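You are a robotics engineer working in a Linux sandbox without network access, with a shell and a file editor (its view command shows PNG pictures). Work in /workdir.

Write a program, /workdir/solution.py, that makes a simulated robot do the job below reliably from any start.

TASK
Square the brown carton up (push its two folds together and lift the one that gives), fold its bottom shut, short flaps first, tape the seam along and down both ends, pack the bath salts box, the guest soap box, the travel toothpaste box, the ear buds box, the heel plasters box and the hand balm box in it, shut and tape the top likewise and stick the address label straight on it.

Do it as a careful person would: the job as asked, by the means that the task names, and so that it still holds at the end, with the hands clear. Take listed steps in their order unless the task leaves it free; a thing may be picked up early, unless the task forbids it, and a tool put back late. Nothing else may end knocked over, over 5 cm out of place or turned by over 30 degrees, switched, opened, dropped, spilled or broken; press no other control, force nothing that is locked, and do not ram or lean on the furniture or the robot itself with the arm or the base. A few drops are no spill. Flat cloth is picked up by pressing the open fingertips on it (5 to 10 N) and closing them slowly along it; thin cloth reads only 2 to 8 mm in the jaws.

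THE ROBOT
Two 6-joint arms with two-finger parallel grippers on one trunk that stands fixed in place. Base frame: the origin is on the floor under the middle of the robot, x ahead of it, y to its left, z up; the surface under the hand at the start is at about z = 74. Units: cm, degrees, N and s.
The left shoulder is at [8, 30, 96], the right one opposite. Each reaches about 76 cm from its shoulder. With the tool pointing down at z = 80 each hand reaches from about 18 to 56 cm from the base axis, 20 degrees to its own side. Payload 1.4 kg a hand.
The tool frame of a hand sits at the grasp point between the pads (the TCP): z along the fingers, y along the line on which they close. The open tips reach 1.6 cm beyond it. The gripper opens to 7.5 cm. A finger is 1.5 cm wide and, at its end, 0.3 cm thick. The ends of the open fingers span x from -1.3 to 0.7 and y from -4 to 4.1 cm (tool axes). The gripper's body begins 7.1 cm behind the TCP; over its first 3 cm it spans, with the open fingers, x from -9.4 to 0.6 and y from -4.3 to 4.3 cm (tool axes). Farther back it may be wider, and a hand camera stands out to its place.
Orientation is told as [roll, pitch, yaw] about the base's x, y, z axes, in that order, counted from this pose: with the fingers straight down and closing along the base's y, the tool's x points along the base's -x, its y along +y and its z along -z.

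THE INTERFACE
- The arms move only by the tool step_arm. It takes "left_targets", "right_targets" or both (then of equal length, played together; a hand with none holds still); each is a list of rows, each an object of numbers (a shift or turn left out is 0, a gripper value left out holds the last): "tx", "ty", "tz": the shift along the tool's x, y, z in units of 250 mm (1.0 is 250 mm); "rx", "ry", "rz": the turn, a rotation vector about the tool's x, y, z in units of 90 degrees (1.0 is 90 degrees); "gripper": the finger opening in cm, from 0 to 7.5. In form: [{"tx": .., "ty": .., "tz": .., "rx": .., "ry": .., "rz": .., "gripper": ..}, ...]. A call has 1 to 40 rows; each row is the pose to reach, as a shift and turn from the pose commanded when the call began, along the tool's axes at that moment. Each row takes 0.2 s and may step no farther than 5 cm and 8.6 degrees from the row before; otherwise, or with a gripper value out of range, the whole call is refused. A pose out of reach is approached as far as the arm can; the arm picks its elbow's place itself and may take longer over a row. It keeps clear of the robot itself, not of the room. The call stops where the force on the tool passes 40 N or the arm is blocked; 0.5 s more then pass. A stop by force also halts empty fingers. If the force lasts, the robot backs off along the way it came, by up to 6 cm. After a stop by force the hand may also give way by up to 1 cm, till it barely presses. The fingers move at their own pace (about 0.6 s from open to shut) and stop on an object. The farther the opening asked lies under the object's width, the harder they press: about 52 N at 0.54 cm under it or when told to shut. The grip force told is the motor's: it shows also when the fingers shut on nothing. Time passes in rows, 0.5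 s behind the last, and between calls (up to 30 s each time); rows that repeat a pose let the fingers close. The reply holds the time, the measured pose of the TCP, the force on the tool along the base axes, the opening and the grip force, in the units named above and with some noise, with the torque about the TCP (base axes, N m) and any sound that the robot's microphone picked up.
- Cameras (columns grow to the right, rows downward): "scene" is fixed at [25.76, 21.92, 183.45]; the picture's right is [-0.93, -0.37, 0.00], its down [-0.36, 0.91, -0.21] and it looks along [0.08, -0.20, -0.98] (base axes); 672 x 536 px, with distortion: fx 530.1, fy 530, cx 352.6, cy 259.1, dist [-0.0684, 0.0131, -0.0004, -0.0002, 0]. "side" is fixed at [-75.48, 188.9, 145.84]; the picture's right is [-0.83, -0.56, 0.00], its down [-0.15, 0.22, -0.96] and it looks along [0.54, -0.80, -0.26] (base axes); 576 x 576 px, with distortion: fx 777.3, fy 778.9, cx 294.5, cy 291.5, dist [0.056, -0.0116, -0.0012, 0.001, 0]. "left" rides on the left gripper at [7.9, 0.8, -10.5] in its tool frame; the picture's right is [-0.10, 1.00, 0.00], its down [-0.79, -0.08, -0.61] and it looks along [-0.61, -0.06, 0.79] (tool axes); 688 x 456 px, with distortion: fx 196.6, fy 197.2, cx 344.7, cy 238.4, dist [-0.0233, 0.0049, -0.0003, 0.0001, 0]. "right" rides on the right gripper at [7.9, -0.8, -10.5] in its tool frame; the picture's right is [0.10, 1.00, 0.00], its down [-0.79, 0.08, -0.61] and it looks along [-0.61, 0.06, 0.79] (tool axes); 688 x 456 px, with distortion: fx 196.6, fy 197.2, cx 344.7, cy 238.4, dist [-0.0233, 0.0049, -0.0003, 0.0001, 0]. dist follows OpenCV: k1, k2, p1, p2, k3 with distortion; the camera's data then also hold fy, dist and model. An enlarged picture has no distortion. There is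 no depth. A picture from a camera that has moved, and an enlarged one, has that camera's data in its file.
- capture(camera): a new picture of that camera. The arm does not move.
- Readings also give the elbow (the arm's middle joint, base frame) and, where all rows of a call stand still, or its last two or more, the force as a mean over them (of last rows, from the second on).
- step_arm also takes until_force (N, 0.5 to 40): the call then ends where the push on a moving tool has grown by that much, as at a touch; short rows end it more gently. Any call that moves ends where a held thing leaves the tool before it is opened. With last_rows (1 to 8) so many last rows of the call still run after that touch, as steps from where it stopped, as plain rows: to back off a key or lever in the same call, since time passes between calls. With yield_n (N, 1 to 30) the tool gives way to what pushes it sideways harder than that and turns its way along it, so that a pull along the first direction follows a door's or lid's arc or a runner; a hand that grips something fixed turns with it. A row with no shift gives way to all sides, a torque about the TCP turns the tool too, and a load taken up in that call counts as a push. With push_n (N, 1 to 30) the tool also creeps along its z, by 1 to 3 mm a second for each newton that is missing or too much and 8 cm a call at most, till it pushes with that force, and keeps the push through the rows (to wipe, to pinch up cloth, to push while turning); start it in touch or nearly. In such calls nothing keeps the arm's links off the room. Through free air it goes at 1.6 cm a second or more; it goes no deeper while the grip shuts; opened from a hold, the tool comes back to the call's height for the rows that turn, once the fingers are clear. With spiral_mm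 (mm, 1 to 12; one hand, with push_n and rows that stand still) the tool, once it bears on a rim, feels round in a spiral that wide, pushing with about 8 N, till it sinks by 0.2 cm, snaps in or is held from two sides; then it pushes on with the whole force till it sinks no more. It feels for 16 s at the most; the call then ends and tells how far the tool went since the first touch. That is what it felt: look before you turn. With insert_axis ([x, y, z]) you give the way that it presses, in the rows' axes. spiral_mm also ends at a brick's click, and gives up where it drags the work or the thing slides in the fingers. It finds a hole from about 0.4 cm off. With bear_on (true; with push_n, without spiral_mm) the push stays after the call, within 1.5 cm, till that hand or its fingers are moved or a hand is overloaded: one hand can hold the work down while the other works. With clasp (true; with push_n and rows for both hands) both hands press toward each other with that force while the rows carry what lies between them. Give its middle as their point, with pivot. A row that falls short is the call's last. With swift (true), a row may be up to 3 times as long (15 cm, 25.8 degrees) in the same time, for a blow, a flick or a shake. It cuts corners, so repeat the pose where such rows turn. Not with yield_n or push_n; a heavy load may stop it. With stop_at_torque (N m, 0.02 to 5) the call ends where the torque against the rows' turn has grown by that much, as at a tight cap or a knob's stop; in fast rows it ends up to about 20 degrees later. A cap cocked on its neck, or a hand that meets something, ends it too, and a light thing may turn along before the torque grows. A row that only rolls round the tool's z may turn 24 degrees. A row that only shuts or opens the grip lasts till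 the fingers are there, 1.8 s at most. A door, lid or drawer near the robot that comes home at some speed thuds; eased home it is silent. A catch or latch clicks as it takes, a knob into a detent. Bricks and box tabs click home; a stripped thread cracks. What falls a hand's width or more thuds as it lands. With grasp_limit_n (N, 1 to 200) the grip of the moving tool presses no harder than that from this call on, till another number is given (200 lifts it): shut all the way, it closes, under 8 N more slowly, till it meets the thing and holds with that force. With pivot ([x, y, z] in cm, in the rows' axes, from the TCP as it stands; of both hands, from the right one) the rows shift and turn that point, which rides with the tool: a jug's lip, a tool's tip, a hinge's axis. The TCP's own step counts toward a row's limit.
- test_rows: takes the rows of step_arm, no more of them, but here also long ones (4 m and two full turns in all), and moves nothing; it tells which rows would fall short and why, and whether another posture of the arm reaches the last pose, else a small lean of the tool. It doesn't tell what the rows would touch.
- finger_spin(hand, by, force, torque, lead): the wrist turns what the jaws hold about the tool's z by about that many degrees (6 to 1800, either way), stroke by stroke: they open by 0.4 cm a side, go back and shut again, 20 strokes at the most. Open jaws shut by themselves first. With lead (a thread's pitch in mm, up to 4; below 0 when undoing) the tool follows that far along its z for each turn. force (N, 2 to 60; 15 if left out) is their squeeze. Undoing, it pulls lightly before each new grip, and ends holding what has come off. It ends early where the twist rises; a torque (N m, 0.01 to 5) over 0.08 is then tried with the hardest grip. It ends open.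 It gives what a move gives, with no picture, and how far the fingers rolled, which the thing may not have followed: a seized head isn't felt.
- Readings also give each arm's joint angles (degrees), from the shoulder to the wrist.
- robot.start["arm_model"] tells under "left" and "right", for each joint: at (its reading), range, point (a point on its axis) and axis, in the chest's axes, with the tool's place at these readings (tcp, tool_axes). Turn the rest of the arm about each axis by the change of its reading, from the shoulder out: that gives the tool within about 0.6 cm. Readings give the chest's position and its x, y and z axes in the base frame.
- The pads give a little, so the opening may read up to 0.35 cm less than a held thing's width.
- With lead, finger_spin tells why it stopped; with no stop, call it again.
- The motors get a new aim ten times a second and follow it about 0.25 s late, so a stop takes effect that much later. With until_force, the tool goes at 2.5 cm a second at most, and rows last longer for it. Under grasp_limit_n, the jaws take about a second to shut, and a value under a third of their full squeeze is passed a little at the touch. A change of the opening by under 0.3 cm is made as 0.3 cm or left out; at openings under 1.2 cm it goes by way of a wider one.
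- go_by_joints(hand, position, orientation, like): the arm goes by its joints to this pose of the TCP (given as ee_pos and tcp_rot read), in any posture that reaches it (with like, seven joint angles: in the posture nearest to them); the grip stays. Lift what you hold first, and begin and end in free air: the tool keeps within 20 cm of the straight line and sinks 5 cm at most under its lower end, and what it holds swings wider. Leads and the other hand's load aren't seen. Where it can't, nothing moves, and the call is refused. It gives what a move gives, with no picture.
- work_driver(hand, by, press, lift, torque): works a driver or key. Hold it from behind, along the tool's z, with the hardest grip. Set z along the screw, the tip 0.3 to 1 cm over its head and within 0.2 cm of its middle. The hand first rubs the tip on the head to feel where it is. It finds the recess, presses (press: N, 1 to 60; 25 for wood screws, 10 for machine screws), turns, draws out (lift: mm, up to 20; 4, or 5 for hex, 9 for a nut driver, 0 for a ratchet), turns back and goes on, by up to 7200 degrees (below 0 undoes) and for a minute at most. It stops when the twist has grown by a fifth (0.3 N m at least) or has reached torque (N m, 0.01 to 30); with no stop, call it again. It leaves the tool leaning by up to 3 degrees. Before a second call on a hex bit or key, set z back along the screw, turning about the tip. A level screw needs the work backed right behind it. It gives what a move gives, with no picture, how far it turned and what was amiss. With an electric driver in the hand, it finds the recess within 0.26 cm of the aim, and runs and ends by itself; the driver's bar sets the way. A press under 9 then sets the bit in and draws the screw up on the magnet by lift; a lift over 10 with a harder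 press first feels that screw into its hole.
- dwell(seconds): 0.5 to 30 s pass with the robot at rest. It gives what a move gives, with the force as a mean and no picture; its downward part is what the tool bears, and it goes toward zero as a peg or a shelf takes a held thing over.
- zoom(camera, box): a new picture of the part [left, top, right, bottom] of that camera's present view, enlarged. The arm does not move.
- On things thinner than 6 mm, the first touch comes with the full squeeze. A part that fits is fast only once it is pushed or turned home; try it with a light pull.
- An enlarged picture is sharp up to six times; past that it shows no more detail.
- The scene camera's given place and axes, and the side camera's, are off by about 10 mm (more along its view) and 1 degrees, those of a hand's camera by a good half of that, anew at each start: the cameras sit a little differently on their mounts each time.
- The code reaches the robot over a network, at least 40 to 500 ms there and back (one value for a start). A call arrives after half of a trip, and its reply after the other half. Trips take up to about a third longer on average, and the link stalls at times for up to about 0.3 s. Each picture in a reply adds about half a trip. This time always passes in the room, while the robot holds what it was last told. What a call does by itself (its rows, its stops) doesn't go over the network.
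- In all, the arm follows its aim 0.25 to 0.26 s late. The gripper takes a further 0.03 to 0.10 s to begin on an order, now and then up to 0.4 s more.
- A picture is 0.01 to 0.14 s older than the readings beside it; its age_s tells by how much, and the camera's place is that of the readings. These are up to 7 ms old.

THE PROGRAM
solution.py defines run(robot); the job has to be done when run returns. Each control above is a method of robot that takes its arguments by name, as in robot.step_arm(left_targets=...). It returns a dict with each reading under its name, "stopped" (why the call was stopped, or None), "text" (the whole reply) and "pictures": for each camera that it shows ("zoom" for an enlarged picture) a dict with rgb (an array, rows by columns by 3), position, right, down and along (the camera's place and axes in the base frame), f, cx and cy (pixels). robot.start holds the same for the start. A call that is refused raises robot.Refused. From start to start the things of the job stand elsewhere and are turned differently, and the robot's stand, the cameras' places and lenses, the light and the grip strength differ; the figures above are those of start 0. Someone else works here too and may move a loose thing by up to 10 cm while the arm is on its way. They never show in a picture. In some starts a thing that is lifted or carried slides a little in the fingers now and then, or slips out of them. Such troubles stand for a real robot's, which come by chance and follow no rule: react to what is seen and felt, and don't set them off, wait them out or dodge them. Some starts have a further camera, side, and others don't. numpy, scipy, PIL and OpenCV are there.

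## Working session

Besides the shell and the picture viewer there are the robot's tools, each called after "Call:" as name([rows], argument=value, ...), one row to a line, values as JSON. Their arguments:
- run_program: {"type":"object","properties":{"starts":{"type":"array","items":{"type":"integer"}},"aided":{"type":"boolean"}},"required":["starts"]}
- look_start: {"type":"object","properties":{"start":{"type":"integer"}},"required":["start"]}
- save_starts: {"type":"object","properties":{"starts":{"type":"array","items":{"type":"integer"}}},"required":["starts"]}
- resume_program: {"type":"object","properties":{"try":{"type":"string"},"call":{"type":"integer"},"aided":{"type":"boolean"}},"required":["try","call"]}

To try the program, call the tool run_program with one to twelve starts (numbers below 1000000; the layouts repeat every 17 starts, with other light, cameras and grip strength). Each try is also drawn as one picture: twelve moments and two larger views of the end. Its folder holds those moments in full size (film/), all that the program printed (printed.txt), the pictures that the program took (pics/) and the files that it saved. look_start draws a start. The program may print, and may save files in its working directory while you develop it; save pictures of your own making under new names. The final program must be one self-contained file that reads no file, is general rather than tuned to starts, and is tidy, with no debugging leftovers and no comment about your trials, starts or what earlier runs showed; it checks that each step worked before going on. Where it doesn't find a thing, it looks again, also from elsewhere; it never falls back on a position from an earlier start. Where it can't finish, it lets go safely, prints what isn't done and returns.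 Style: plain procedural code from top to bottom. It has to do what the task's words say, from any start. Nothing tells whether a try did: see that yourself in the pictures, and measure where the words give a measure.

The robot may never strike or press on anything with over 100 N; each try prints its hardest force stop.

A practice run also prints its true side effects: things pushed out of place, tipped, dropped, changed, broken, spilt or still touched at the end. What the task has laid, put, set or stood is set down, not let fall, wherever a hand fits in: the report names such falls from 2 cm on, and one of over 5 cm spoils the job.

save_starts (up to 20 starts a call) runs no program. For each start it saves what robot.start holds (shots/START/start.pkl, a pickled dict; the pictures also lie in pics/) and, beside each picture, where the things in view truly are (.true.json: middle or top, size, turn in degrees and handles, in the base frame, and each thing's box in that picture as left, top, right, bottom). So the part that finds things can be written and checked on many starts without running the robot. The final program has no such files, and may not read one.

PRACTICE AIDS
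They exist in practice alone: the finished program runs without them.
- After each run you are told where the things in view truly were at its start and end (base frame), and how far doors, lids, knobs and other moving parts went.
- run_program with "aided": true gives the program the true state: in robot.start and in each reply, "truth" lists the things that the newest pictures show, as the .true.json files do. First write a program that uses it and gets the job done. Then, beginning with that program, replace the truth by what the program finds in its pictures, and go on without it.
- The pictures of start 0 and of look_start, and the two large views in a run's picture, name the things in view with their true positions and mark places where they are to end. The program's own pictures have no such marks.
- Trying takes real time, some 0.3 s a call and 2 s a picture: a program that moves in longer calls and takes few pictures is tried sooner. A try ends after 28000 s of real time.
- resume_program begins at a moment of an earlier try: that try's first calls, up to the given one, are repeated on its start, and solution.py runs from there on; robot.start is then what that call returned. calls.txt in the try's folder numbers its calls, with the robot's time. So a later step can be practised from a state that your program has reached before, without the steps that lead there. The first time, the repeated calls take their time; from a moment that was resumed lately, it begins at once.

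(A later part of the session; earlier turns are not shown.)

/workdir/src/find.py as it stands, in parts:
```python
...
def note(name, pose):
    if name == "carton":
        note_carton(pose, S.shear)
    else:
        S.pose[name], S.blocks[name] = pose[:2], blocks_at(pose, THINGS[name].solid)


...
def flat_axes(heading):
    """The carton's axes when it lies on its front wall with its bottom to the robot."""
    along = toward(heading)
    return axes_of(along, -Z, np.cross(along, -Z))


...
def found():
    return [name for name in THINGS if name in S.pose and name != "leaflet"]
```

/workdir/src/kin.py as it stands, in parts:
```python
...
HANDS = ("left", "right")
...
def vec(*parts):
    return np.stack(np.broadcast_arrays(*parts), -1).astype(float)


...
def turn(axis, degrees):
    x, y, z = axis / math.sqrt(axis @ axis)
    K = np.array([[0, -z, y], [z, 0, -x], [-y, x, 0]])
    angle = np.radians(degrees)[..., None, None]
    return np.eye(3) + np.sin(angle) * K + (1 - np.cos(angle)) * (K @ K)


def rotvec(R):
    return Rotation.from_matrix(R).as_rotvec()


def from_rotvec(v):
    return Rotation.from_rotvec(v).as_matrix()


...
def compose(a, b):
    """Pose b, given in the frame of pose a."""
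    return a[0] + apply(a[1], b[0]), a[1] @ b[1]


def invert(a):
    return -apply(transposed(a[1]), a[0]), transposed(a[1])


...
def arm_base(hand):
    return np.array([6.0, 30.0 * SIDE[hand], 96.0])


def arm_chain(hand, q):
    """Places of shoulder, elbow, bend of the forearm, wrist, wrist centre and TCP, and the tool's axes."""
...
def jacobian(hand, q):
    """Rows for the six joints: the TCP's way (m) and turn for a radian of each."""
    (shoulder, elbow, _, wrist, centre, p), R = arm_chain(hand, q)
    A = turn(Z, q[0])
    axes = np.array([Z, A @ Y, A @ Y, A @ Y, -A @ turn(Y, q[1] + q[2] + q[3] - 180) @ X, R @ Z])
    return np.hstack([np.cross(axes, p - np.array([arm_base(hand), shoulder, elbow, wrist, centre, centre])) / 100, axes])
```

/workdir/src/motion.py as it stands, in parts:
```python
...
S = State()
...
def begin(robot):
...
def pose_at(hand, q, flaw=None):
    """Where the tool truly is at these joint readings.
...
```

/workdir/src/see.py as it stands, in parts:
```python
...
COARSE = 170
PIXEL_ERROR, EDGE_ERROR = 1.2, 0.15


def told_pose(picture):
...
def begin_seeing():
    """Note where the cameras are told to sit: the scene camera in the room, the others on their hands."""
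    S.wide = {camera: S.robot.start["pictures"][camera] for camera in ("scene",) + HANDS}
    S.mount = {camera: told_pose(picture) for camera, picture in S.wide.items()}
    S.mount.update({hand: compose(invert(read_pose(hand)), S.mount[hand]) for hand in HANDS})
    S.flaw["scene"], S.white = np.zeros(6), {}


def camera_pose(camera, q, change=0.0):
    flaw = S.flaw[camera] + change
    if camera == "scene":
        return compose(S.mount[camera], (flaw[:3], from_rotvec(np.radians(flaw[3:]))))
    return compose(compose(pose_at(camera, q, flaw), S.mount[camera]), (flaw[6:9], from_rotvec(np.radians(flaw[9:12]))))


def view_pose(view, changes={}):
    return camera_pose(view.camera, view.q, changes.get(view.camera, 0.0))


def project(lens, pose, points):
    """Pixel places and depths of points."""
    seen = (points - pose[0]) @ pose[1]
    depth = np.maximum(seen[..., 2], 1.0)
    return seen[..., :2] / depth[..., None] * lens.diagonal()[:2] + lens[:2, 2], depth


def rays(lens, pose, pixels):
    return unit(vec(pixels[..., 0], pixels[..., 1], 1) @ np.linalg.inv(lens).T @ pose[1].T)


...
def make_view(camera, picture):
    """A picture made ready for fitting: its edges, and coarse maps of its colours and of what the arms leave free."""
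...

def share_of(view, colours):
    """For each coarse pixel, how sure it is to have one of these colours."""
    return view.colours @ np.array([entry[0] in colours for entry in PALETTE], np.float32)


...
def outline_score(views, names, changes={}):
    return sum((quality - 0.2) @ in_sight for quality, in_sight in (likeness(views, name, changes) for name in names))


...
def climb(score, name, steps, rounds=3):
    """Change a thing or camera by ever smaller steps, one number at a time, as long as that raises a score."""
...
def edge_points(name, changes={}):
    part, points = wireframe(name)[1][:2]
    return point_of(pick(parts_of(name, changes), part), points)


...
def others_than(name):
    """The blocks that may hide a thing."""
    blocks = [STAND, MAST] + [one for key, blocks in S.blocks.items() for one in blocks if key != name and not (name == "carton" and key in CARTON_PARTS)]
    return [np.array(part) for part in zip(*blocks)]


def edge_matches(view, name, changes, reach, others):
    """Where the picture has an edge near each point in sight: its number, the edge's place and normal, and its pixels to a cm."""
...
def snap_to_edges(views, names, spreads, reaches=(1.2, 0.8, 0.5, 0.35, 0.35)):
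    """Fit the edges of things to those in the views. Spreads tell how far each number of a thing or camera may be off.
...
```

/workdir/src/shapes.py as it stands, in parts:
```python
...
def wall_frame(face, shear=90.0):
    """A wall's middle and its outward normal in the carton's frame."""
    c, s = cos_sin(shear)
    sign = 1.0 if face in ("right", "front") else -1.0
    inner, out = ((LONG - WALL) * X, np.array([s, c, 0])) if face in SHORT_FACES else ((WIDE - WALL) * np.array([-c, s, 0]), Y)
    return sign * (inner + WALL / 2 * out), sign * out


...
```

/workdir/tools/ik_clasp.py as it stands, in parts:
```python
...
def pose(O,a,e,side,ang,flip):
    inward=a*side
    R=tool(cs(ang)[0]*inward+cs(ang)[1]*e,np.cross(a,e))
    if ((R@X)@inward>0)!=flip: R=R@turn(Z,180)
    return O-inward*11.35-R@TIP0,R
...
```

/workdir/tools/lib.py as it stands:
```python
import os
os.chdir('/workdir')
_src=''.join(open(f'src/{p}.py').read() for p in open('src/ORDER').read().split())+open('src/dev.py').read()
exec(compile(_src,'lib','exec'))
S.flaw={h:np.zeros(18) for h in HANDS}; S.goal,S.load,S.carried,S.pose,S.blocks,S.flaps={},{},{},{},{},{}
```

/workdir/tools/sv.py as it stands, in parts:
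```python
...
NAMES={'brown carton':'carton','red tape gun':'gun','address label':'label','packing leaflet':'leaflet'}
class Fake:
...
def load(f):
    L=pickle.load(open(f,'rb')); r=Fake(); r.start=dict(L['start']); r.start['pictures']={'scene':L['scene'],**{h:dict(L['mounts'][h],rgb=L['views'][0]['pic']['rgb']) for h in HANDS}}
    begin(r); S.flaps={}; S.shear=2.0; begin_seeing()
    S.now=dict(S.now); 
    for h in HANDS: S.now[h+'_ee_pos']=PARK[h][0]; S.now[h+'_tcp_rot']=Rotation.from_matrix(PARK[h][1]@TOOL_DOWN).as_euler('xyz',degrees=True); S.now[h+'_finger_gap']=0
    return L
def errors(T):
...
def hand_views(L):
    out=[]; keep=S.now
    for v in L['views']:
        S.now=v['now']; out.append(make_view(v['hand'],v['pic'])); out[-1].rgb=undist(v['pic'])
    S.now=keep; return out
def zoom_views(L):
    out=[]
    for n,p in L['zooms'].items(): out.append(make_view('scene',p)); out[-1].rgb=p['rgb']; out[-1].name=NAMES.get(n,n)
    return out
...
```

View /workdir/tmp/a.png

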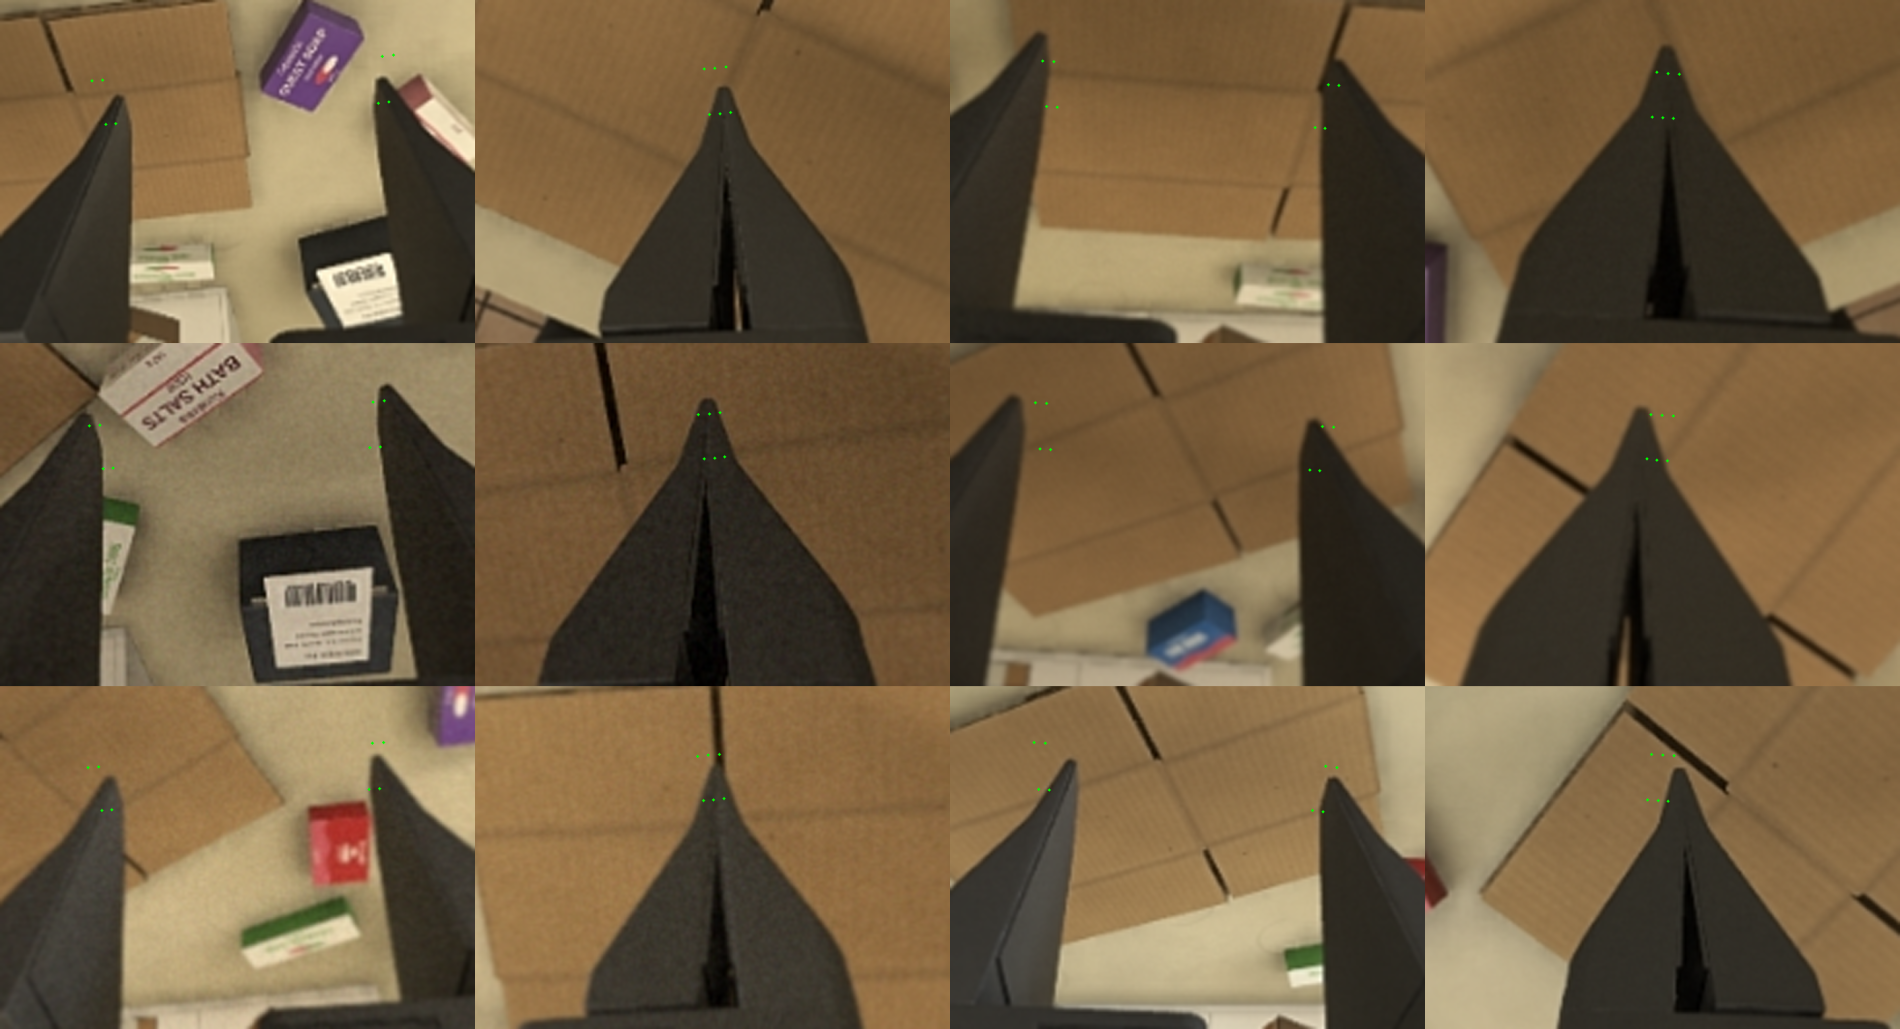

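```bash
cd /workdir && python3 - <<'E'
s=open('src/see.py').read()
s=s.replace('''def camera_pose(camera, q, change=0.0):
    flaw = S.flaw[camera] + change
    if camera == "scene":
        return compose(S.mount[camera], (flaw[:3], from_rotvec(np.radians(flaw[3:]))))
    return compose(compose(pose_at(camera, q, flaw), S.mount[camera]), (flaw[6:9], from_rotvec(np.radians(flaw[9:12]))))
''','''def true_mount(camera, change=0.0):
    flaw = (S.flaw[camera] + change)[0 if camera == "scene" else 6:]
    return compose(S.mount[camera], (flaw[:3], from_rotvec(np.radians(flaw[3:6]))))


def camera_pose(camera, q, change=0.0):
    mount = true_mount(camera, change)
    return mount if camera == "scene" else compose(pose_at(camera, q, S.flaw[camera] + change), mount)
''')
s=s.replace('''def share_of(view''','''def find_finger_ends(hand, views):
    """The pixels at the ends of the open fingers, which stay dark in all of a hand's views."""
    bright, ends = np.exp(2 * np.max([view.edges[..., 2] for view in views], 0)), []
    for place in project(views[0].lens, S.mount[hand], FINGER_ENDS)[0]:
        patch = cv2.resize(cv2.getRectSubPix(bright, (41, 41), tuple(place)), None, fx=5, fy=5, interpolation=cv2.INTER_CUBIC)
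        rows, columns = np.nonzero(patch < np.percentile(patch, (3, 50)).mean())
        ends.append(place + (vec(columns[rows < rows.min() + 10].mean(), rows.min()) - 102) / 5)
    return np.array(ends)


def share_of(view''')
s=s.replace("PIXEL_ERROR, EDGE_ERROR = 1.2, 0.15\n","PIXEL_ERROR, EDGE_ERROR = 1.2, 0.15\nFINGER_ENDS = vec(0.65, (3.9, -3.9), 1.6)\n")
open('src/see.py','w').write(s)
E
cat > tmp/s6.py <<'E'
exec(open('/workdir/tools/sv.py').read())
out={h:[] for h in HANDS}
for n in range(34):
    st=pickle.load(open(f'shots/{n}/start.pkl','rb')); r=Fake(); r.start=st; begin(r); begin_seeing()
    for h in HANDS:
        S.white[h]=np.zeros(3); v=make_view(h,st['pictures'][h]); e=find_finger_ends(h,[v]); d=rays(v.lens,S.mount[h],e); o=S.mount[h][0]
        P=o+d*((1.6-o[2])/d[:,2:]); out[h].append(np.r_[P[:,0].mean(),P[0,0]-P[1,0],P[:,1].mean(),(P[0,1]-P[1,1])/2,st[h+'_finger_gap']])
for h in HANDS:
    a=np.array(out[h]); ok=abs(a[:,1])<0.3; print(h,ok.sum(),np.median(a[ok],0),a[ok].mean(0),a[ok].std(0))
E
python3 tmp/s6.py
```

```text
left 13 [ 0.87 -0.02 -0.04  3.94  7.5 ] [ 1.05 -0.01 -0.09  4.    7.5 ] [0.79 0.13 0.37 0.42 0.01]
right 22 [ 0.9   0.01 -0.09  4.04  7.5 ] [ 0.87  0.03 -0.06  3.9   7.5 ] [0.55 0.08 0.41 0.36 0.01]
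```

```bash
cd /workdir && cat >> tools/sv.py <<'E'
def set_truth(T):
    for k,t in T.items():
        n=NAMES.get(k,k)
        if n not in THINGS: continue
        p=np.array(t['centre'])
        if n=='carton': R=flat_axes(t['yaw']); note(n,(p-R@wall_frame('front',S.shear)[0],R))
        else: note(n,(vec(p[0],p[1],THINGS[n].height),turn(Z,t['yaw'])))
E
cat > tmp/s7.py <<'E'
exec(open('/workdir/tools/sv.py').read())
import collections
acc=collections.defaultdict(list); saved={}
for f in sorted(glob.glob('runs/077_start*/survey.pkl')):
    L=load(f); v=make_view('scene',L['scene']); set_truth(L['truth']); Zs=zoom_views(L); H=hand_views(L); names=found()
    if f.endswith('t0/survey.pkl'): print(L['truth']['brown carton'],S.pose['carton'][0],L['truth']['red tape gun'],L['truth']['address label'])
    climb(lambda c: outline_score([v],names,c),'scene',np.r_[2,2,2,0,0,1.],3)
    for h in HANDS:
        own=[x for x in H if x.camera==h]; climb(lambda c: outline_score(own,names,c),h,np.r_[2,2,2,3,3,3,np.zeros(12)],2)
    V=Zs+H
    q=snap_to_edges(V,names,{**FLAW_SPREAD,**{n:np.r_[0.03,0.03,0,0,0,0.3] for n in names}},(1.6,1.2,1.0,0.8,0.5,0.35,0.35))
    print(f[9:17],errors(L['truth']))
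    for k in S.flaw: print('  ',k,S.flaw[k])
    for h in HANDS:
        fe=FINGER_ENDS; FINGER_ENDS=vec(0.65,(0,0),1.6); own=[x for x in H if x.camera==h]; e=find_finger_ends(h,own)[:1]; FINGER_ENDS=fe
        M=true_mount(h); d=rays(own[0].lens,M,e)[0]; print('   apex',h,M[0]+d*(1.6-M[0][2])/d[2])
    saved[f]=dict(S.flaw),dict(S.pose)
pickle.dump(saved,open('tmp/truthfit.pkl','wb'))
E
time python3 tmp/s7.py
```

```text
{'name': 'brown carton', 'centre': [39.8, 4.5, 74.2], 'size': [22.0, 10.1, 0.4], 'yaw': -59.0, 'tilt': 0, 'foot_top_z': [74.0, 74.3]} [43.66 -1.92 74.64] {'name': 'red tape gun', 'centre': [48.8, -28.9, 76.9], 'size': [30.7, 12.5, 5.8], 'yaw': -10.0, 'tilt': 0, 'foot_top_z': [74.0, 79.8], 'handles': [[39.3, -29.0, 76.9]]} {'name': 'address label', 'centre': [63.1, 33.4, 81.5], 'size': [7.6, 11.4, 0.0], 'yaw': -91.0, 'tilt': 0, 'foot_top_z': [81.4, 81.6]}
start0/s bath  -0.0,0.0,-0 | carto 0.0,-0.1,0 | ear b -0.0,-0.0,0 | guest -0.0,0.1,0 | gun 0.1,-0.0,-0 | hand  -0.1,-0.0,0 | heel  0.0,-0.0,-0 | label 0.0,0.0,0 | trave 0.0,-0.0,-0
   left [-0.17  1.51 -0.09 -0.34 -0.81  1.21  0.01  0.42  0.39 -0.44  0.12  0.12  0.09 -0.2   0.16 -0.05 -0.85 -0.  ]
   right [-0.06  1.09 -0.51 -1.48  0.58 -2.06  0.65  0.33  0.34  0.2   0.11 -0.23 -0.81  0.38  0.29 -0.38 -0.57 -0.  ]
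   scene [ 0.27 -0.17  2.33 -1.01  0.74 -1.2 ]
   apex left [ 0.38 -0.02  1.6 ]
   apex right [0.43 0.13 1.6 ]
start10/ bath  0.0,0.0,0 | carto -0.0,-0.0,0 | ear b -0.0,-0.0,-0 | guest -0.0,0.0,0 | gun 0.0,-0.0,-0 | hand  0.0,-0.0,-0 | heel  -0.0,0.0,0 | label 0.0,0.0,0 | leafl 0.0,0.0,0 | trave -0.0,-0.0,0
   left [-0.15  1.07 -0.1   4.98  0.4   0.05 -0.12 -0.24 -0.31 -0.63  0.1   0.13  1.93  0.09 -0.4   0.39 -0.82 -0.  ]
   right [ 0.02  0.77 -0.51 -0.58  0.03 -2.95 -0.63  0.35 -1.32  0.48 -0.23  0.05 -0.53  0.07 -0.33 -0.16 -1.05  0.  ]
   scene [ 0.06 -0.74 -0.54 -0.66 -0.02  0.84]
   apex left [0.32 0.05 1.6 ]
   apex right [0.41 0.1  1.6 ]
start12/ bath  -0.0,0.0,-0 | carto -0.0,-0.0,0 | ear b -0.0,-0.0,0 | guest -0.0,0.0,-0 | gun 0.0,-0.0,0 | hand  0.0,-0.0,0 | heel  0.0,-0.0,0 | label 0.0,0.0,0 | trave 0.0,0.0,0
   left [-0.23  1.08 -0.55 -3.25 -1.19 -2.05 -0.29 -0.03 -0.4   0.56  0.04  0.11 -1.24  0.08  0.33 -0.05 -0.18 -0.  ]
   right [-0.19  1.27 -0.48 -0.52 -0.19  1.36  0.42  0.41  1.08 -0.06  0.06 -0.1  -0.3  -0.04  0.12 -0.15 -0.75 -0.  ]
   scene [-0.79 -0.23  0.49 -0.74  0.11  0.16]
   apex left [ 0.46 -0.08  1.6 ]
   apex right [0.47 0.14 1.6 ]
start14/ bath  0.0,0.0,0 | carto -0.1,-0.0,0 | ear b -0.0,-0.0,0 | guest 0.0,0.0,0 | gun 0.0,-0.0,-0 | hand  -0.0,-0.0,-0 | heel  -0.0,0.0,-0 | label -0.0,-0.0,0 | trave 0.0,0.0,0
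   left [ 0.35  1.24 -0.34 -0.76  0.75 -2.24  0.17  0.63 -0.29  0.15 -0.05 -0.15 -0.36  0.17  0.07  0.18 -0.73  0.  ]
   right [-0.27  1.04 -0.29  1.61 -0.44 -2.47  0.61  0.13  0.29  0.27  0.27 -0.1   0.64  0.17 -0.03 -0.24 -0.66 -0.  ]
   scene [-0.58 -0.13 -0.98 -0.2   0.1   0.44]
   apex left [ 0.34 -0.13  1.6 ]
   apex right [ 0.44 -0.14  1.6 ]
start4/s bath  -0.0,0.0,0 | carto -0.0,-0.0,-0 | ear b 0.0,-0.0,-0 | guest -0.0,0.0,-0 | gun 0.0,-0.0,-0 | hand  0.0,-0.0,0 | heel  0.0,-0.0,-0 | label 0.0,0.0,0 | trave 0.0,0.0,-0
   left [ 0.45  1.12  0.11 -0.23  1.42  1.45 -0.22  0.13 -1.34  0.44  0.14  0.24  0.15 -0.04  0.2   0.18 -0.65  0.  ]
   right [ 0.01  0.67  0.53 -5.24  0.41 -0.21 -0.56 -0.13 -1.72 -0.51  0.19  0.4  -1.86  0.09  0.58 -0.29 -0.42  0.  ]
   scene [ 0.33 -1.32  0.43 -0.23  0.23  0.53]
   apex left [0.34 0.04 1.6 ]
   apex right [0.3  0.03 1.6 ]
start5/s bath  0.0,0.0,0 | carto -0.0,-0.0,-0 | ear b 0.0,-0.1,0 | guest 0.0,0.0,-0 | gun 0.0,0.0,-0 | hand  0.0,-0.0,-0 | heel  -0.0,0.0,0 | label 0.0,-0.0,0 | trave 0.0,0.0,0
   left [-0.31  1.41 -0.32 -0.97 -1.68 -0.21 -0.46 -0.12 -1.84 -0.02  0.21  0.37 -0.33 -0.21  0.28  0.03 -0.55 -0.  ]
   right [-0.18  2.04 -0.25 -2.8   0.41  0.07  0.16  0.71  0.27 -0.66 -0.32 -0.31 -1.04  0.24  0.45  0.08 -1.19 -0.  ]
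   scene [ 0.09 -0.22 -0.43  0.07 -0.29  0.68]
   apex left [ 0.3  -0.15  1.6 ]
   apex right [0.36 0.03 1.6 ]
real	1m0.035s
user	1m2.405s
sys	0m1.088s
```

```bash
cd /workdir && python3 - <<'E'
import pickle
L=pickle.load(open('runs/006_start5/log.pkl','rb'))
def d(x,k=0):
    if isinstance(x,dict): return {a:(d(b,k+1) if k<1 else type(b).__name__) for a,b in x.items()}
    if isinstance(x,(list,tuple)): return [len(x),d(x[0],k) if x else None, d(x[-1],k) if k==0 and x else None]
    return type(x).__name__
print(d(L))
E
cat exp/e52.py; ls runs/006_start5/ runs/006_start5/pics | head -20
```

```text
[3, [52, {'hand': 'str', 'pic': {'position': 'ndarray', 'right': 'ndarray', 'down': 'ndarray', 'along': 'ndarray', 'f': 'float', 'cx': 'float', 'cy': 'float', 'fy': 'float', 'dist': 'ndarray', 'model': 'str', 'age_s': 'float', 'rgb': 'ndarray'}, 'now': {'stopped': 'NoneType', 'text': 'str', 'clock': 'float', 'left_ee_pos': 'list', 'left_tcp_rot': 'list', 'left_ft_force': 'list', 'left_mean force': 'list', 'left_ft_torque': 'list', 'left_finger_gap': 'float', 'left_grip_force': 'float', 'left_joint angles': 'list', 'left_elbow': 'list', 'right_ee_pos': 'list', 'right_tcp_rot': 'list', 'right_ft_force': 'list', 'right_mean force': 'list', 'right_ft_torque': 'list', 'right_finger_gap': 'float', 'right_grip_force': 'float', 'right_joint angles': 'list', 'right_elbow': 'list', 'chest position': 'list', 'chest axes': 'list'}, 'aim': [2, 'ndarray', None], 'truth': {'brown carton': 'dict', 'bath salts box': 'dict', 'brown carton inside': 'dict', 'guest soap box': 'dict', 'travel toothpaste box': 'dict', 'ear buds box': 'dict', 'heel plasters box': 'dict', 'hand balm box': 'dict', 'address label': 'dict', 'brown carton back bottom flap': 'dict', 'brown carton right bottom flap': 'dict',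 'brown carton back wall': 'dict', 'brown carton front bottom flap': 'dict', 'brown carton left bottom flap': 'dict', 'brown carton left wall': 'dict', 'brown carton back top flap': 'dict', 'brown carton left top flap': 'dict', 'brown carton front top flap': 'dict', 'label feeder': 'dict'}}, {'hand': 'str', 'pic': {'position': 'ndarray', 'right': 'ndarray', 'down': 'ndarray', 'along': 'ndarray', 'f': 'float', 'cx': 'float', 'cy': 'float', 'fy': 'float', 'dist': 'ndarray', 'model': 'str', 'age_s': 'float', 'rgb': 'ndarray'}, 'now': {'stopped': 'NoneType', 'text': 'str', 'clock': 'float', 'left_ee_pos': 'list', 'left_tcp_rot': 'list', 'left_ft_force': 'list', 'left_mean force': 'list', 'left_ft_torque': 'list', 'left_finger_gap': 'float', 'left_grip_force': 'float', 'left_joint angles': 'list', 'left_elbow': 'list', 'right_ee_pos': 'list', 'right_tcp_rot': 'list', 'right_ft_force': 'list', 'right_mean force': 'list', 'right_ft_torque': 'list', 'right_finger_gap': 'float', 'right_grip_force': 'float', 'right_joint angles': 'list', 'right_elbow': 'list', 'chest position': 'list', 'chest axes': 'list'}, 'aim': [2, 'ndarray', None], 'truth': {'brown carton': 'dict', 'bath salts box': 'dict', 'brown carton inside': 'dict', 'guest soap box': 'dict', 'travel toothpaste box': 'dict', 'ear buds box': 'dict', 'heel plasters box': 'dict', 'hand balm box': 'dict', 'address label': 'dict', 'brown carton back bottom flap': 'dict', 'brown carton right bottom flap': 'dict', 'brown carton back wall': 'dict', 'brown carton front bottom flap': 'dict', 'brown carton left bottom flap': 'dict', 'brown carton left wall': 'dict', 'brown carton back top flap': 'dict', 'brown carton left top flap': 'dict', 'brown carton front top flap': 'dict', 'label feeder': 'dict', 'red tape gun': 'dict', 'brown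 carton right wall': 'dict', 'brown carton right top flap': 'dict'}}], {'brown carton': {'name': 'str', 'centre': 'list', 'size': 'list', 'yaw': 'float', 'tilt': 'int', 'foot_top_z': 'list'}, 'bath salts box': {'name': 'str', 'centre': 'list', 'size': 'list', 'yaw': 'float', 'tilt': 'int', 'foot_top_z': 'list'}, 'brown carton inside': {'name': 'str', 'top': 'list', 'size': 'list', 'yaw': 'float'}, 'guest soap box': {'name': 'str', 'centre': 'list', 'size': 'list', 'yaw': 'float', 'tilt': 'int', 'foot_top_z': 'list'}, 'travel toothpaste box': {'name': 'str', 'centre': 'list', 'size': 'list', 'yaw': 'float', 'tilt': 'int', 'foot_top_z': 'list'}, 'ear buds box': {'name': 'str', 'centre': 'list', 'size': 'list', 'yaw': 'float', 'tilt': 'int', 'foot_top_z': 'list'}, 'heel plasters box': {'name': 'str', 'centre': 'list', 'size': 'list', 'yaw': 'float', 'tilt': 'int', 'foot_top_z': 'list'}, 'hand balm box': {'name': 'str', 'centre': 'list', 'size': 'list', 'yaw': 'float', 'tilt': 'int', 'foot_top_z': 'list'}, 'address label': {'name': 'str', 'centre': 'list', 'size': 'list', 'yaw': 'float', 'tilt': 'int', 'foot_top_z': 'list'}, 'brown carton back bottom flap': {'name': 'str', 'centre': 'list', 'handles': 'list', 'moves': 'str', 'axis': 'list', 'pivot': 'list', 'now': 'float', 'shut_open': 'list'}, 'brown carton right bottom flap': {'name': 'str', 'centre': 'list', 'handles': 'list', 'moves': 'str', 'axis': 'list', 'pivot': 'list', 'now': 'float', 'shut_open': 'list'}, 'brown carton back wall': {'name': 'str', 'centre': 'list', 'moves': 'str', 'axis': 'list', 'pivot': 'list', 'now': 'float', 'shut_open': 'list'}, 'brown carton front bottom flap': {'name': 'str', 'centre': 'list', 'handles': 'list', 'moves': 'str', 'axis': 'list', 'pivot': 'list', 'now': 'float', 'shut_open': 'list'},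 'brown carton left bottom flap': {'name': 'str', 'centre': 'list', 'handles': 'list', 'moves': 'str', 'axis': 'list', 'pivot': 'list', 'now': 'float', 'shut_open': 'list'}, 'brown carton left wall': {'name': 'str', 'centre': 'list', 'moves': 'str', 'axis': 'list', 'pivot': 'list', 'now': 'float', 'shut_open': 'list'}, 'brown carton back top flap': {'name': 'str', 'centre': 'list', 'handles': 'list', 'moves': 'str', 'axis': 'list', 'pivot': 'list', 'now': 'float', 'shut_open': 'list'}, 'brown carton left top flap': {'name': 'str', 'centre': 'list', 'handles': 'list', 'moves': 'str', 'axis': 'list', 'pivot': 'list', 'now': 'float', 'shut_open': 'list'}, 'brown carton front top flap': {'name': 'str', 'centre': 'list', 'handles': 'list', 'moves': 'str', 'axis': 'list', 'pivot': 'list', 'now': 'float', 'shut_open': 'list'}, 'label feeder': {'name': 'str', 'centre': 'list', 'size': 'list', 'yaw': 'float', 'tilt': 'int', 'foot_top_z': 'list'}, 'red tape gun': {'name': 'str', 'centre': 'list', 'size': 'list', 'yaw': 'float', 'tilt': 'int', 'foot_top_z': 'list', 'handles': 'list'}, 'brown carton right wall': {'name': 'str', 'centre': 'list', 'moves': 'str', 'axis': 'list', 'pivot': 'list', 'now': 'float', 'shut_open': 'list'}, 'brown carton right top flap': {'name': 'str', 'centre': 'list', 'handles': 'list', 'moves': 'str', 'axis': 'list', 'pivot': 'list', 'now': 'float', 'shut_open': 'list'}}]
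VIEWS=np.array([(35,6,152,-50,70,86),(8,28,120,75,65,-99),(25,30,102,76,56,54),(-45,44,74,77,-19,73),(-44,57,47,69,-23,108),(-51,54,37,75,-34,-91),(-64,14,158,-75,-27,-99),(-66,-1,158,-40,-76,47)],float)
def zoom_on(cam,c,P):
    L=(P-c['position'])@np.array(c['along'])
    u=project_dev(c,P[L>5]); H,W=c['rgb'].shape[:2]
    lo=np.clip(u.min(0),0,(W,H)); hi=np.clip(u.max(0),0,(W,H))
    if (hi-lo).min()<20: return None
    return S.robot.zoom(camera=cam,box=[int(lo[0]),int(lo[1]),int(hi[0]),int(hi[1])])['pictures']['zoom']
def main():
    t0=time.time()
    S.blocks['unknown']=[block((70,0,78),(52,80,4.5)),block((75,0,90),(15,60,14))]
    fingers(left=0,right=0)
    for h in sorted(HANDS,key=lambda h:-abs(where(h)[0][1])): park(h)
    log={'start':{k:v for k,v in S.robot.start.items() if k!='pictures'},'mounts':{h:{k:v for k,v in S.robot.start['pictures'][h].items() if k!='rgb'} for h in HANDS}}
    sc=log['scene']=S.robot.capture(camera='scene')['pictures']['scene']
    T=S.robot.truth; log['zooms']={}
    cube=vec(*grid((-1,1),(-1,1),(0,)))
    for n,t in list(T.items()):
        if n.endswith(' box') or n in('address label','red tape gun','brown carton'):
            c=np.array(t['centre'])+(7.5*toward(t['yaw']) if n=='brown carton' else 0)
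            log['zooms'][n]=zoom_on('scene',sc,c+cube*{'brown carton':23,'red tape gun':17}.get(n,9))
    P=np.array([t['centre'] for n,t in T.items() if 'centre' in t and (n.endswith(' box') or 'flap' in n)])
    P=(P[:,None]+6*cube).reshape(-1,3)
    log['views']=[]
    for h in HANDS:
        for q in VIEWS:
            q=q*(1,1,1,1,1,1) if h=='left' else q*(-1,1,1,1,-1,-1)
            go(h,forward(h,q)); rest(0.5)
            c=S.robot.capture(camera=h)['pictures'][h]
            log['views'].append(dict(hand=h,pic=c,now={k:v for k,v in S.now.items() if k not in('pictures','truth')}))
        park(h)
    log['truth']=dict(S.robot.truth)
    pickle.dump(log,open('survey.pkl','wb'))
    print('real',time.time()-t0)
runs/006_start5/:
calls.txt
ck_end.pkl
film
film.png
log.pkl
pics
printed.txt
solution.py

runs/006_start5/pics:
000_left.json
000_left.png
000_right.json
000_right.png
000_scene.json
000_scene.png
000_side.json
000_side.png
004_left.json
```

```bash
cd /workdir && cat > tmp/s8.py <<'E'
exec(open('/workdir/tools/sv.py').read())
saved=pickle.load(open('tmp/truthfit.pkl','rb'))
def solo(view,names,reaches=(0.8,0.5,0.35,0.3)):
    """camera pose of one view and its information"""
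    h=view.camera; ch=np.zeros(18); others={n:others_than(n) for n in names}
    def misses(ch):
        P=view_pose(view,{h:ch})
        return np.concatenate([((project(view.lens,P,edge_points(n)[k])[0]-f)*nr).sum(1)/sc for n,(k,f,nr,sc,_) in M.items()])
    for reach in reaches:
        M={n:edge_matches(view,n,{h:ch},reach,others[n]) for n in names}
        err=np.concatenate([np.hypot(EDGE_ERROR,PIXEL_ERROR/m[3]) for m in M.values()]); m=misses(ch)
        J=np.array([misses(ch+0.01*np.eye(18)[k])-m for k in range(6,12)]).T/0.01; st=np.zeros(6)
        for _ in range(5):
            w=1/(err**2*(1+((m+J@st)/np.maximum(reach/4,err/2.5))**2)); Hs=J.T*w@J+np.eye(6)*0.3; st=-np.linalg.solve(Hs,J.T*w@m)
        ch[6:12]+=st
    m=misses(ch)
    return dict(hand=h,q=view.q,mount=S.mount[h],pose=view_pose(view,{h:ch}),info=Hs,good=(abs(m)<err).mean(),n=len(m),M=M,miss=m,lens=view.lens)
D=[]
for f in sorted(glob.glob('runs/077_start*/survey.pkl')):
    L=load(f); make_view('scene',L['scene']); S.flaw,poses=saved[f]
    for n,p in poses.items(): note(n,p)
    for v in hand_views(L): D.append(dict(solo(v,found()),run=f[5:16],poses=poses))
for n in (5,3,9):
    log=pickle.load(open(f'runs/006_start{n}/log.pkl','rb')); r=Fake(); r.start=pickle.load(open(f'shots/{n}/start.pkl','rb')); begin(r); S.flaps={}; S.shear=2.0; begin_seeing()
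    views=[x for x in log if isinstance(x,list) and len(x)==52][0]; set_truth(views[-1]['truth']); H=hand_views({'views':views}); names=found()
    for h in HANDS:
        own=[x for x in H if x.camera==h][::3]; climb(lambda c: outline_score(own,names,c),h,np.r_[2,2,2,3,3,3,np.zeros(12)],2)
    snap_to_edges(H,names,{**{h:FLAW_SPREAD[h]*2 for h in HANDS},**{n:np.r_[0.02,0.02,0,0,0,0.2] for n in names}},(1.6,1.0,0.8,0.5,0.35))
    for h in HANDS: print(n,h,S.flaw[h])
    for v in H: D.append(dict(solo(v,names),run=f'006_start{n}',poses=dict(S.pose)))
pickle.dump(D,open('tmp/solo.pkl','wb'))
print(np.percentile([d['good'] for d in D],(0,5,25,50,75)),np.percentile([d['n'] for d in D],(0,5,25,50,75)))
E
time python3 tmp/s8.py
```

```text
5 left [-0.58  0.88  0.24 -1.03 -1.61 -0.27 -0.31 -0.12 -2.05 -0.1  -0.06  0.11 -0.1  -0.03 -0.07  0.02 -0.62 -0.  ]
5 right [-0.02  1.78 -0.07 -2.58  0.47  0.11 -0.    0.66  0.15 -0.66 -0.09 -0.04 -1.04  0.25  0.19 -0.01 -1.43 -0.  ]
3 left [-0.06  1.13 -0.22 -0.32  0.08  4.58  0.59  0.02  0.84 -0.46  0.67  0.38 -0.14 -0.15 -0.2  -0.06 -0.58 -0.  ]
3 right [ 0.43  1.07  0.47 -0.65  0.96  7.5   0.09  0.53  1.06 -0.19 -0.25 -0.09 -0.03 -0.44 -0.15  0.13 -1.32  0.  ]
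9 left [-0.53  0.81  0.06 -2.05 -2.55 -2.91 -0.04  0.22 -0.4   0.01 -0.06 -0.08 -0.77 -0.16  0.12  0.03 -0.45 -0.  ]
9 right [ 0.67  0.51  0.55 -1.38  1.4  -1.05  0.61 -0.58 -1.8   0.39  0.46  0.06 -0.29  0.04 -0.05  0.17 -0.68  0.  ]
[0.69 0.8  0.87 0.91 0.94] [134.   198.   256.75 291.   350.25]
real	1m4.861s
user	1m4.871s
sys	0m2.037s
```

```bash
cd /workdir && cat > tmp/s9.py <<'E'
exec(open('/workdir/tools/sv.py').read())
D=[{k:v for k,v in d.items() if k not in('M','poses')} for d in pickle.load(open('tmp/solo.pkl','rb')) if d['good']>0.8]
arms=sorted({(d['run'],d['hand']) for d in D})
def feats(h,q):
    (sh,el,be,wr,ce,p),R=arm_chain(h,q); J=jacobian(h,q); ax=J[:,3:]; org=[arm_base(h),sh,el,wr,ce,ce]
    t=lambda j,P: ax[j]@np.cross(P-org[j],-Z)/10
    com=p+R@vec(-3,0,-10); F={}
    F['2el']=1,t(1,el); F['2wr']=1,t(2,wr); F['2h']=1,t(3,com)
    F['3wr']=2,t(2,wr); F['3h']=2,t(3,com)
    F['4ce']=3,t(3,ce); F['4h']=3,t(3,com)-t(3,ce)
    F['5z']=4,t(4,ce+R[:,2]*10); F['5x']=4,t(4,ce+R[:,0]*10); F['6x']=5,t(5,ce+R[:,0]*10)
    for j in range(1,6): F[f's{j+1}']=j,np.tanh(t(j,com)*10)
    for j in range(6): F[f'l{j+1}']=j,q[j]/60
    return F
for d in D:
    h=d['hand']; S.mount={h:d['mount']}; S.flaw={h:np.zeros(18)}
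    def res(fl):
        E=compose(invert(d['pose']),camera_pose(h,d['q'],fl)); return np.r_[E[0],np.degrees(rotvec(E[1]))]
    d['r']=res(np.zeros(18)); d['J']=np.array([res(0.01*np.eye(18)[k])-d['r'] for k in range(18)]).T/0.01; d['res']=None; d['F']=feats(h,d['q'])
    C=np.linalg.inv(d['info'])*4+np.diag([0.03]*3+[0.05]*3)**2; d['W']=np.linalg.cholesky(np.linalg.inv(C)).T
# relinearise about per arm fit
def fit(keys,show=False):
    n=len(arms)*18; A=[];b=[]
    for d in D:
        a=np.zeros((6,n+len(keys))); i=arms.index((d['run'],d['hand'])); a[:,18*i:18*i+18]=d['J']
        for k,key in enumerate(keys): j,v=d['F'][key]; a[:,n+k]=d['J'][:,j]*v
        A.append(d['W']@a); b.append(-d['W']@d['r']); d['a']=a
    pr=np.r_[np.tile(1/np.array([2,2,2,4,4,6,1,1,2,1,1,1,2,2,2,2,2,0.05]),len(arms)),np.ones(len(keys))*0.3]
    A=np.vstack(A+[np.diag(pr)]); b=np.concatenate(b+[np.zeros(len(pr))]); x=np.linalg.lstsq(A,b,rcond=None)[0]
    sd=np.sqrt(np.diag(np.linalg.inv(A.T@A)))[n:]; R=np.array([d['r']+d['a']@x for d in D])
    print('chi',round(((A@x-b)**2).sum()/(6*len(D)),2),np.sqrt((R**2).mean(0)),' '.join(f'{k}={v:.2f}±{s:.2f}' for k,v,s in zip(keys,x[n:],sd)))
    return x
x=fit([])
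for d in D:
    h=d['hand']; S.mount={h:d['mount']}; S.flaw={h:np.zeros(18)}; i=arms.index((d['run'],h)); f0=x[18*i:18*i+18]
    def res(fl):
        E=compose(invert(d['pose']),camera_pose(h,d['q'],fl)); return np.r_[E[0],np.degrees(rotvec(E[1]))]
    r=res(f0); d['J']=np.array([res(f0+0.01*np.eye(18)[k])-r for k in range(18)]).T/0.01; d['r']=r-d['J']@f0
fit([]); K=list(D[0]['F'])
fit(K); fit(K[:15]); x=fit(K[:10])
for i,a in enumerate(arms): print(a[0][4:],a[1][0],x[18*i:18*i+18])
E
time python3 tmp/s9.py
```

```text
chi 1.22 [0.2  0.19 0.19 0.26 0.3  0.23] 
chi 1.2 [0.2  0.18 0.19 0.26 0.3  0.23] 
chi 0.7 [0.19 0.17 0.19 0.23 0.25 0.18] 2el=-0.19±0.17 2wr=-0.35±0.22 2h=-0.08±0.07 3wr=0.47±0.17 3h=0.28±0.12 4ce=-0.01±0.22 4h=0.21±0.15 5z=0.29±0.09 5x=0.13±0.03 6x=0.12±0.18 s2=1.53±0.72 s3=-0.85±0.58 s4=0.12±0.02 s5=0.13±0.02 s6=-0.03±0.17 l1=-0.10±0.03 l2=0.88±0.42 l3=0.05±0.06 l4=-0.01±0.11 l5=-0.04±0.04 l6=-0.00±0.01
chi 0.71 [0.19 0.17 0.19 0.23 0.25 0.18] 2el=0.15±0.01 2wr=-0.13±0.17 2h=0.00±0.06 3wr=0.28±0.16 3h=0.20±0.11 4ce=0.10±0.13 4h=0.21±0.15 5z=0.37±0.06 5x=0.14±0.03 6x=0.15±0.18 s2=0.91±0.62 s3=-0.21±0.55 s4=0.11±0.02 s5=0.11±0.02 s6=-0.06±0.16
chi 0.76 [0.19 0.17 0.19 0.24 0.25 0.18] 2el=0.16±0.01 2wr=0.26±0.11 2h=0.09±0.05 3wr=-0.02±0.11 3h=0.05±0.09 4ce=0.42±0.10 4h=0.41±0.13 5z=0.59±0.04 5x=0.18±0.03 6x=0.08±0.03
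start3 l [-0.09 -0.05  0.15 -0.38  0.09  4.43  0.68 -0.15  1.12 -0.3   0.53  0.39 -0.1  -0.13 -0.11 -0.21 -0.77 -0.  ]
start3 r [ 0.42 -0.02  0.94 -0.89  0.91  7.4   0.08  0.29  1.27 -0.14 -0.29  0.01  0.   -0.42  0.07  0.2  -1.49  0.  ]
start5 l [-0.62 -0.27  0.33 -0.78 -1.62 -0.26 -0.25 -0.21 -1.82  0.11 -0.08 -0.01 -0.07 -0.04 -0.19 -0.17 -0.87 -0.  ]
start5 r [ 0.07  0.38  0.42 -2.66  0.44  0.25  0.01  0.41  0.33 -0.62 -0.09 -0.07 -0.9   0.21  0.33  0.06 -1.48  0.  ]
start9 l [-0.56 -0.28  0.53 -2.29 -2.54 -2.91 -0.02  0.08 -0.16  0.18 -0.07 -0.15 -0.76 -0.14  0.23 -0.14 -0.69 -0.  ]
start9 r [ 0.64 -0.78  1.03 -1.59  1.34 -1.13  0.66 -0.83 -1.64  0.41  0.4   0.09 -0.24  0.06  0.15  0.18 -0.72  0.  ]
start0/ l [-0.17  0.24  0.07  0.11 -0.92  1.25  0.11  0.39  0.47 -0.27 -0.07 -0.04  0.03 -0.26 -0.37 -0.26 -1.4  -0.  ]
start0/ r [ 0.02 -0.36 -0.01 -1.19  0.72 -2.12  0.53  0.13  0.4   0.08  0.27 -0.01 -0.74  0.35 -0.19 -0.01 -0.94  0.  ]
start10 l [ 0.47  1.71 -0.28  4.27  0.22  1.01 -0.03 -0.32 -0.71 -1.01 -0.47 -0.33  1.03 -0.23 -0.96 -0.73 -1.81  0.  ]
start10 r [ 0.04 -0.36 -0.03 -0.62  0.04 -2.93 -0.67  0.23 -1.36  0.44 -0.02  0.07 -0.51  0.04 -0.52  0.07 -1.4   0.  ]
start12 l [-0.23 -0.38 -0.22 -2.82 -1.16 -1.92 -0.17 -0.09 -0.34  0.64 -0.16 -0.14 -1.21  0.05 -0.24 -0.18 -0.7  -0.  ]
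start12 r [-0.21 -0.12  0.02 -0.51 -0.28  1.38  0.39  0.35  1.06  0.01  0.12  0.03 -0.19 -0.06 -0.16 -0.14 -1.08 -0.  ]
start14 l [ 0.23  0.17  0.01 -0.6   0.82 -2.26  0.37  0.48 -0.23 -0.04 -0.31 -0.41 -0.33  0.39 -0.44 -0.22 -1.34  0.  ]
start14 r [-0.38 -0.13 -0.    1.76 -0.25 -2.49  0.59  0.02  0.31  0.33  0.38  0.05  0.62  0.35 -0.34 -0.17 -0.98 -0.  ]
start4/ l [ 0.46 -0.19  0.41  0.08  1.36  1.56 -0.07  0.11 -1.27  0.55 -0.07  0.02  0.1  -0.05 -0.34 -0.07 -1.19  0.  ]
start4/ r [ 0.13 -0.88  0.92 -4.94  0.52 -0.11 -0.55 -0.32 -1.66 -0.55  0.32  0.41 -1.85  0.02  0.15 -0.13 -0.71  0.  ]
start5/ l [-0.43 -0.11  0.07 -0.57 -1.65 -0.18 -0.33 -0.17 -1.81  0.07  0.01  0.09 -0.19 -0.13 -0.3  -0.18 -1.02 -0.  ]
start5/ r [-0.27  0.5   0.1  -2.61  0.41  0.11  0.1   0.66  0.25 -0.55 -0.23 -0.21 -1.    0.32  0.09 -0.03 -1.45 -0.  ]
real	0m3.505s
user	0m4.015s
sys	0m0.103s
```

```bash
cd /workdir && python3 - <<'E'
s=open('tmp/s9.py').read()
a=s.index("def feats"); b=s.index("for d in D:")
s=s[:a]+'''def feats(h,q):
    r=np.radians; r1=np.sin(r(q[1])); r2=np.sin(r(q[1]+q[2]-14)); P=r(q[1]+q[2]+q[3]); r3=np.sin(P); r4=np.cos(P)*np.sin(r(q[4]))
    return {'2a':(1,r1),'2b':(1,r2),'2c':(1,r3),'3b':(2,r2),'3c':(2,r3),'4c':(3,r3),'5d':(4,r4),'5x':(4,np.cos(P)*np.cos(r(q[4]))*np.sin(r(q[5]))),'4x':(3,np.cos(P)*np.cos(r(q[5]))),'6':(5,r3*np.sin(r(q[5]))-r4*np.cos(r(q[5])))}
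'''+s[b:]
s=s[:s.index("fit([]); K=")]+'''K=list(D[0]['F']); x=fit(K)
c=[((d['W']@(d['r']+d['a']@x))**2).mean() for d in D]; print([(d['run'],d['hand'],round(v,1)) for d,v in zip(D,c) if v>3])
D=[d for d,v in zip(D,c) if v<3]
fit([]); fit(K); fit(K[:7]); fit(['2a','2b','4c','5d','5x']); x=fit(['2a','2b','4c','5d']); X0=x[:18*len(arms)].reshape(-1,18); print(X0.mean(0)); print(X0.std(0))
'''
open('tmp/s10.py','w').write(s)
E
python3 tmp/s10.py
```

```text
chi 1.22 [0.2  0.19 0.19 0.26 0.3  0.23] 
chi 0.78 [0.19 0.16 0.18 0.23 0.25 0.18] 2a=0.47±0.03 2b=0.43±0.28 2c=0.11±0.06 3b=0.02±0.28 3c=0.06±0.10 4c=0.43±0.10 5d=0.56±0.04 5x=-0.27±0.04 4x=0.26±0.04 6=-0.05±0.03
[('077_start10', 'left', 4.6), ('077_start10', 'left', 4.8), ('077_start10', 'left', 6.4), ('006_start5', 'left', 3.3)]
chi 1.14 [0.2  0.17 0.17 0.25 0.29 0.22] 
chi 0.69 [0.19 0.15 0.16 0.22 0.23 0.17] 2a=0.49±0.03 2b=0.35±0.28 2c=0.08±0.06 3b=0.14±0.28 3c=0.09±0.11 4c=0.44±0.10 5d=0.57±0.04 5x=-0.30±0.04 4x=0.27±0.04 6=-0.04±0.03
chi 0.74 [0.2  0.16 0.16 0.22 0.24 0.18] 2a=0.49±0.03 2b=0.15±0.28 2c=0.08±0.06 3b=0.28±0.28 3c=0.14±0.11 4c=0.41±0.10 5d=0.51±0.04
chi 0.74 [0.19 0.16 0.16 0.22 0.23 0.18] 2a=0.50±0.03 2b=0.39±0.08 4c=0.65±0.03 5d=0.49±0.03 5x=-0.08±0.02
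chi 0.75 [0.19 0.16 0.16 0.22 0.23 0.18] 2a=0.49±0.03 2b=0.37±0.08 4c=0.64±0.03 5d=0.47±0.03
[-0.06  0.03  0.21 -1.03 -0.1  -0.09  0.07  0.11 -0.3  -0.04  0.04  0.01 -0.34  0.03 -0.1  -0.1  -0.89 -0.  ]
[0.33 0.37 0.4  1.55 1.06 2.6  0.39 0.34 1.02 0.37 0.23 0.18 0.65 0.22 0.24 0.13 0.39 0.  ]
```

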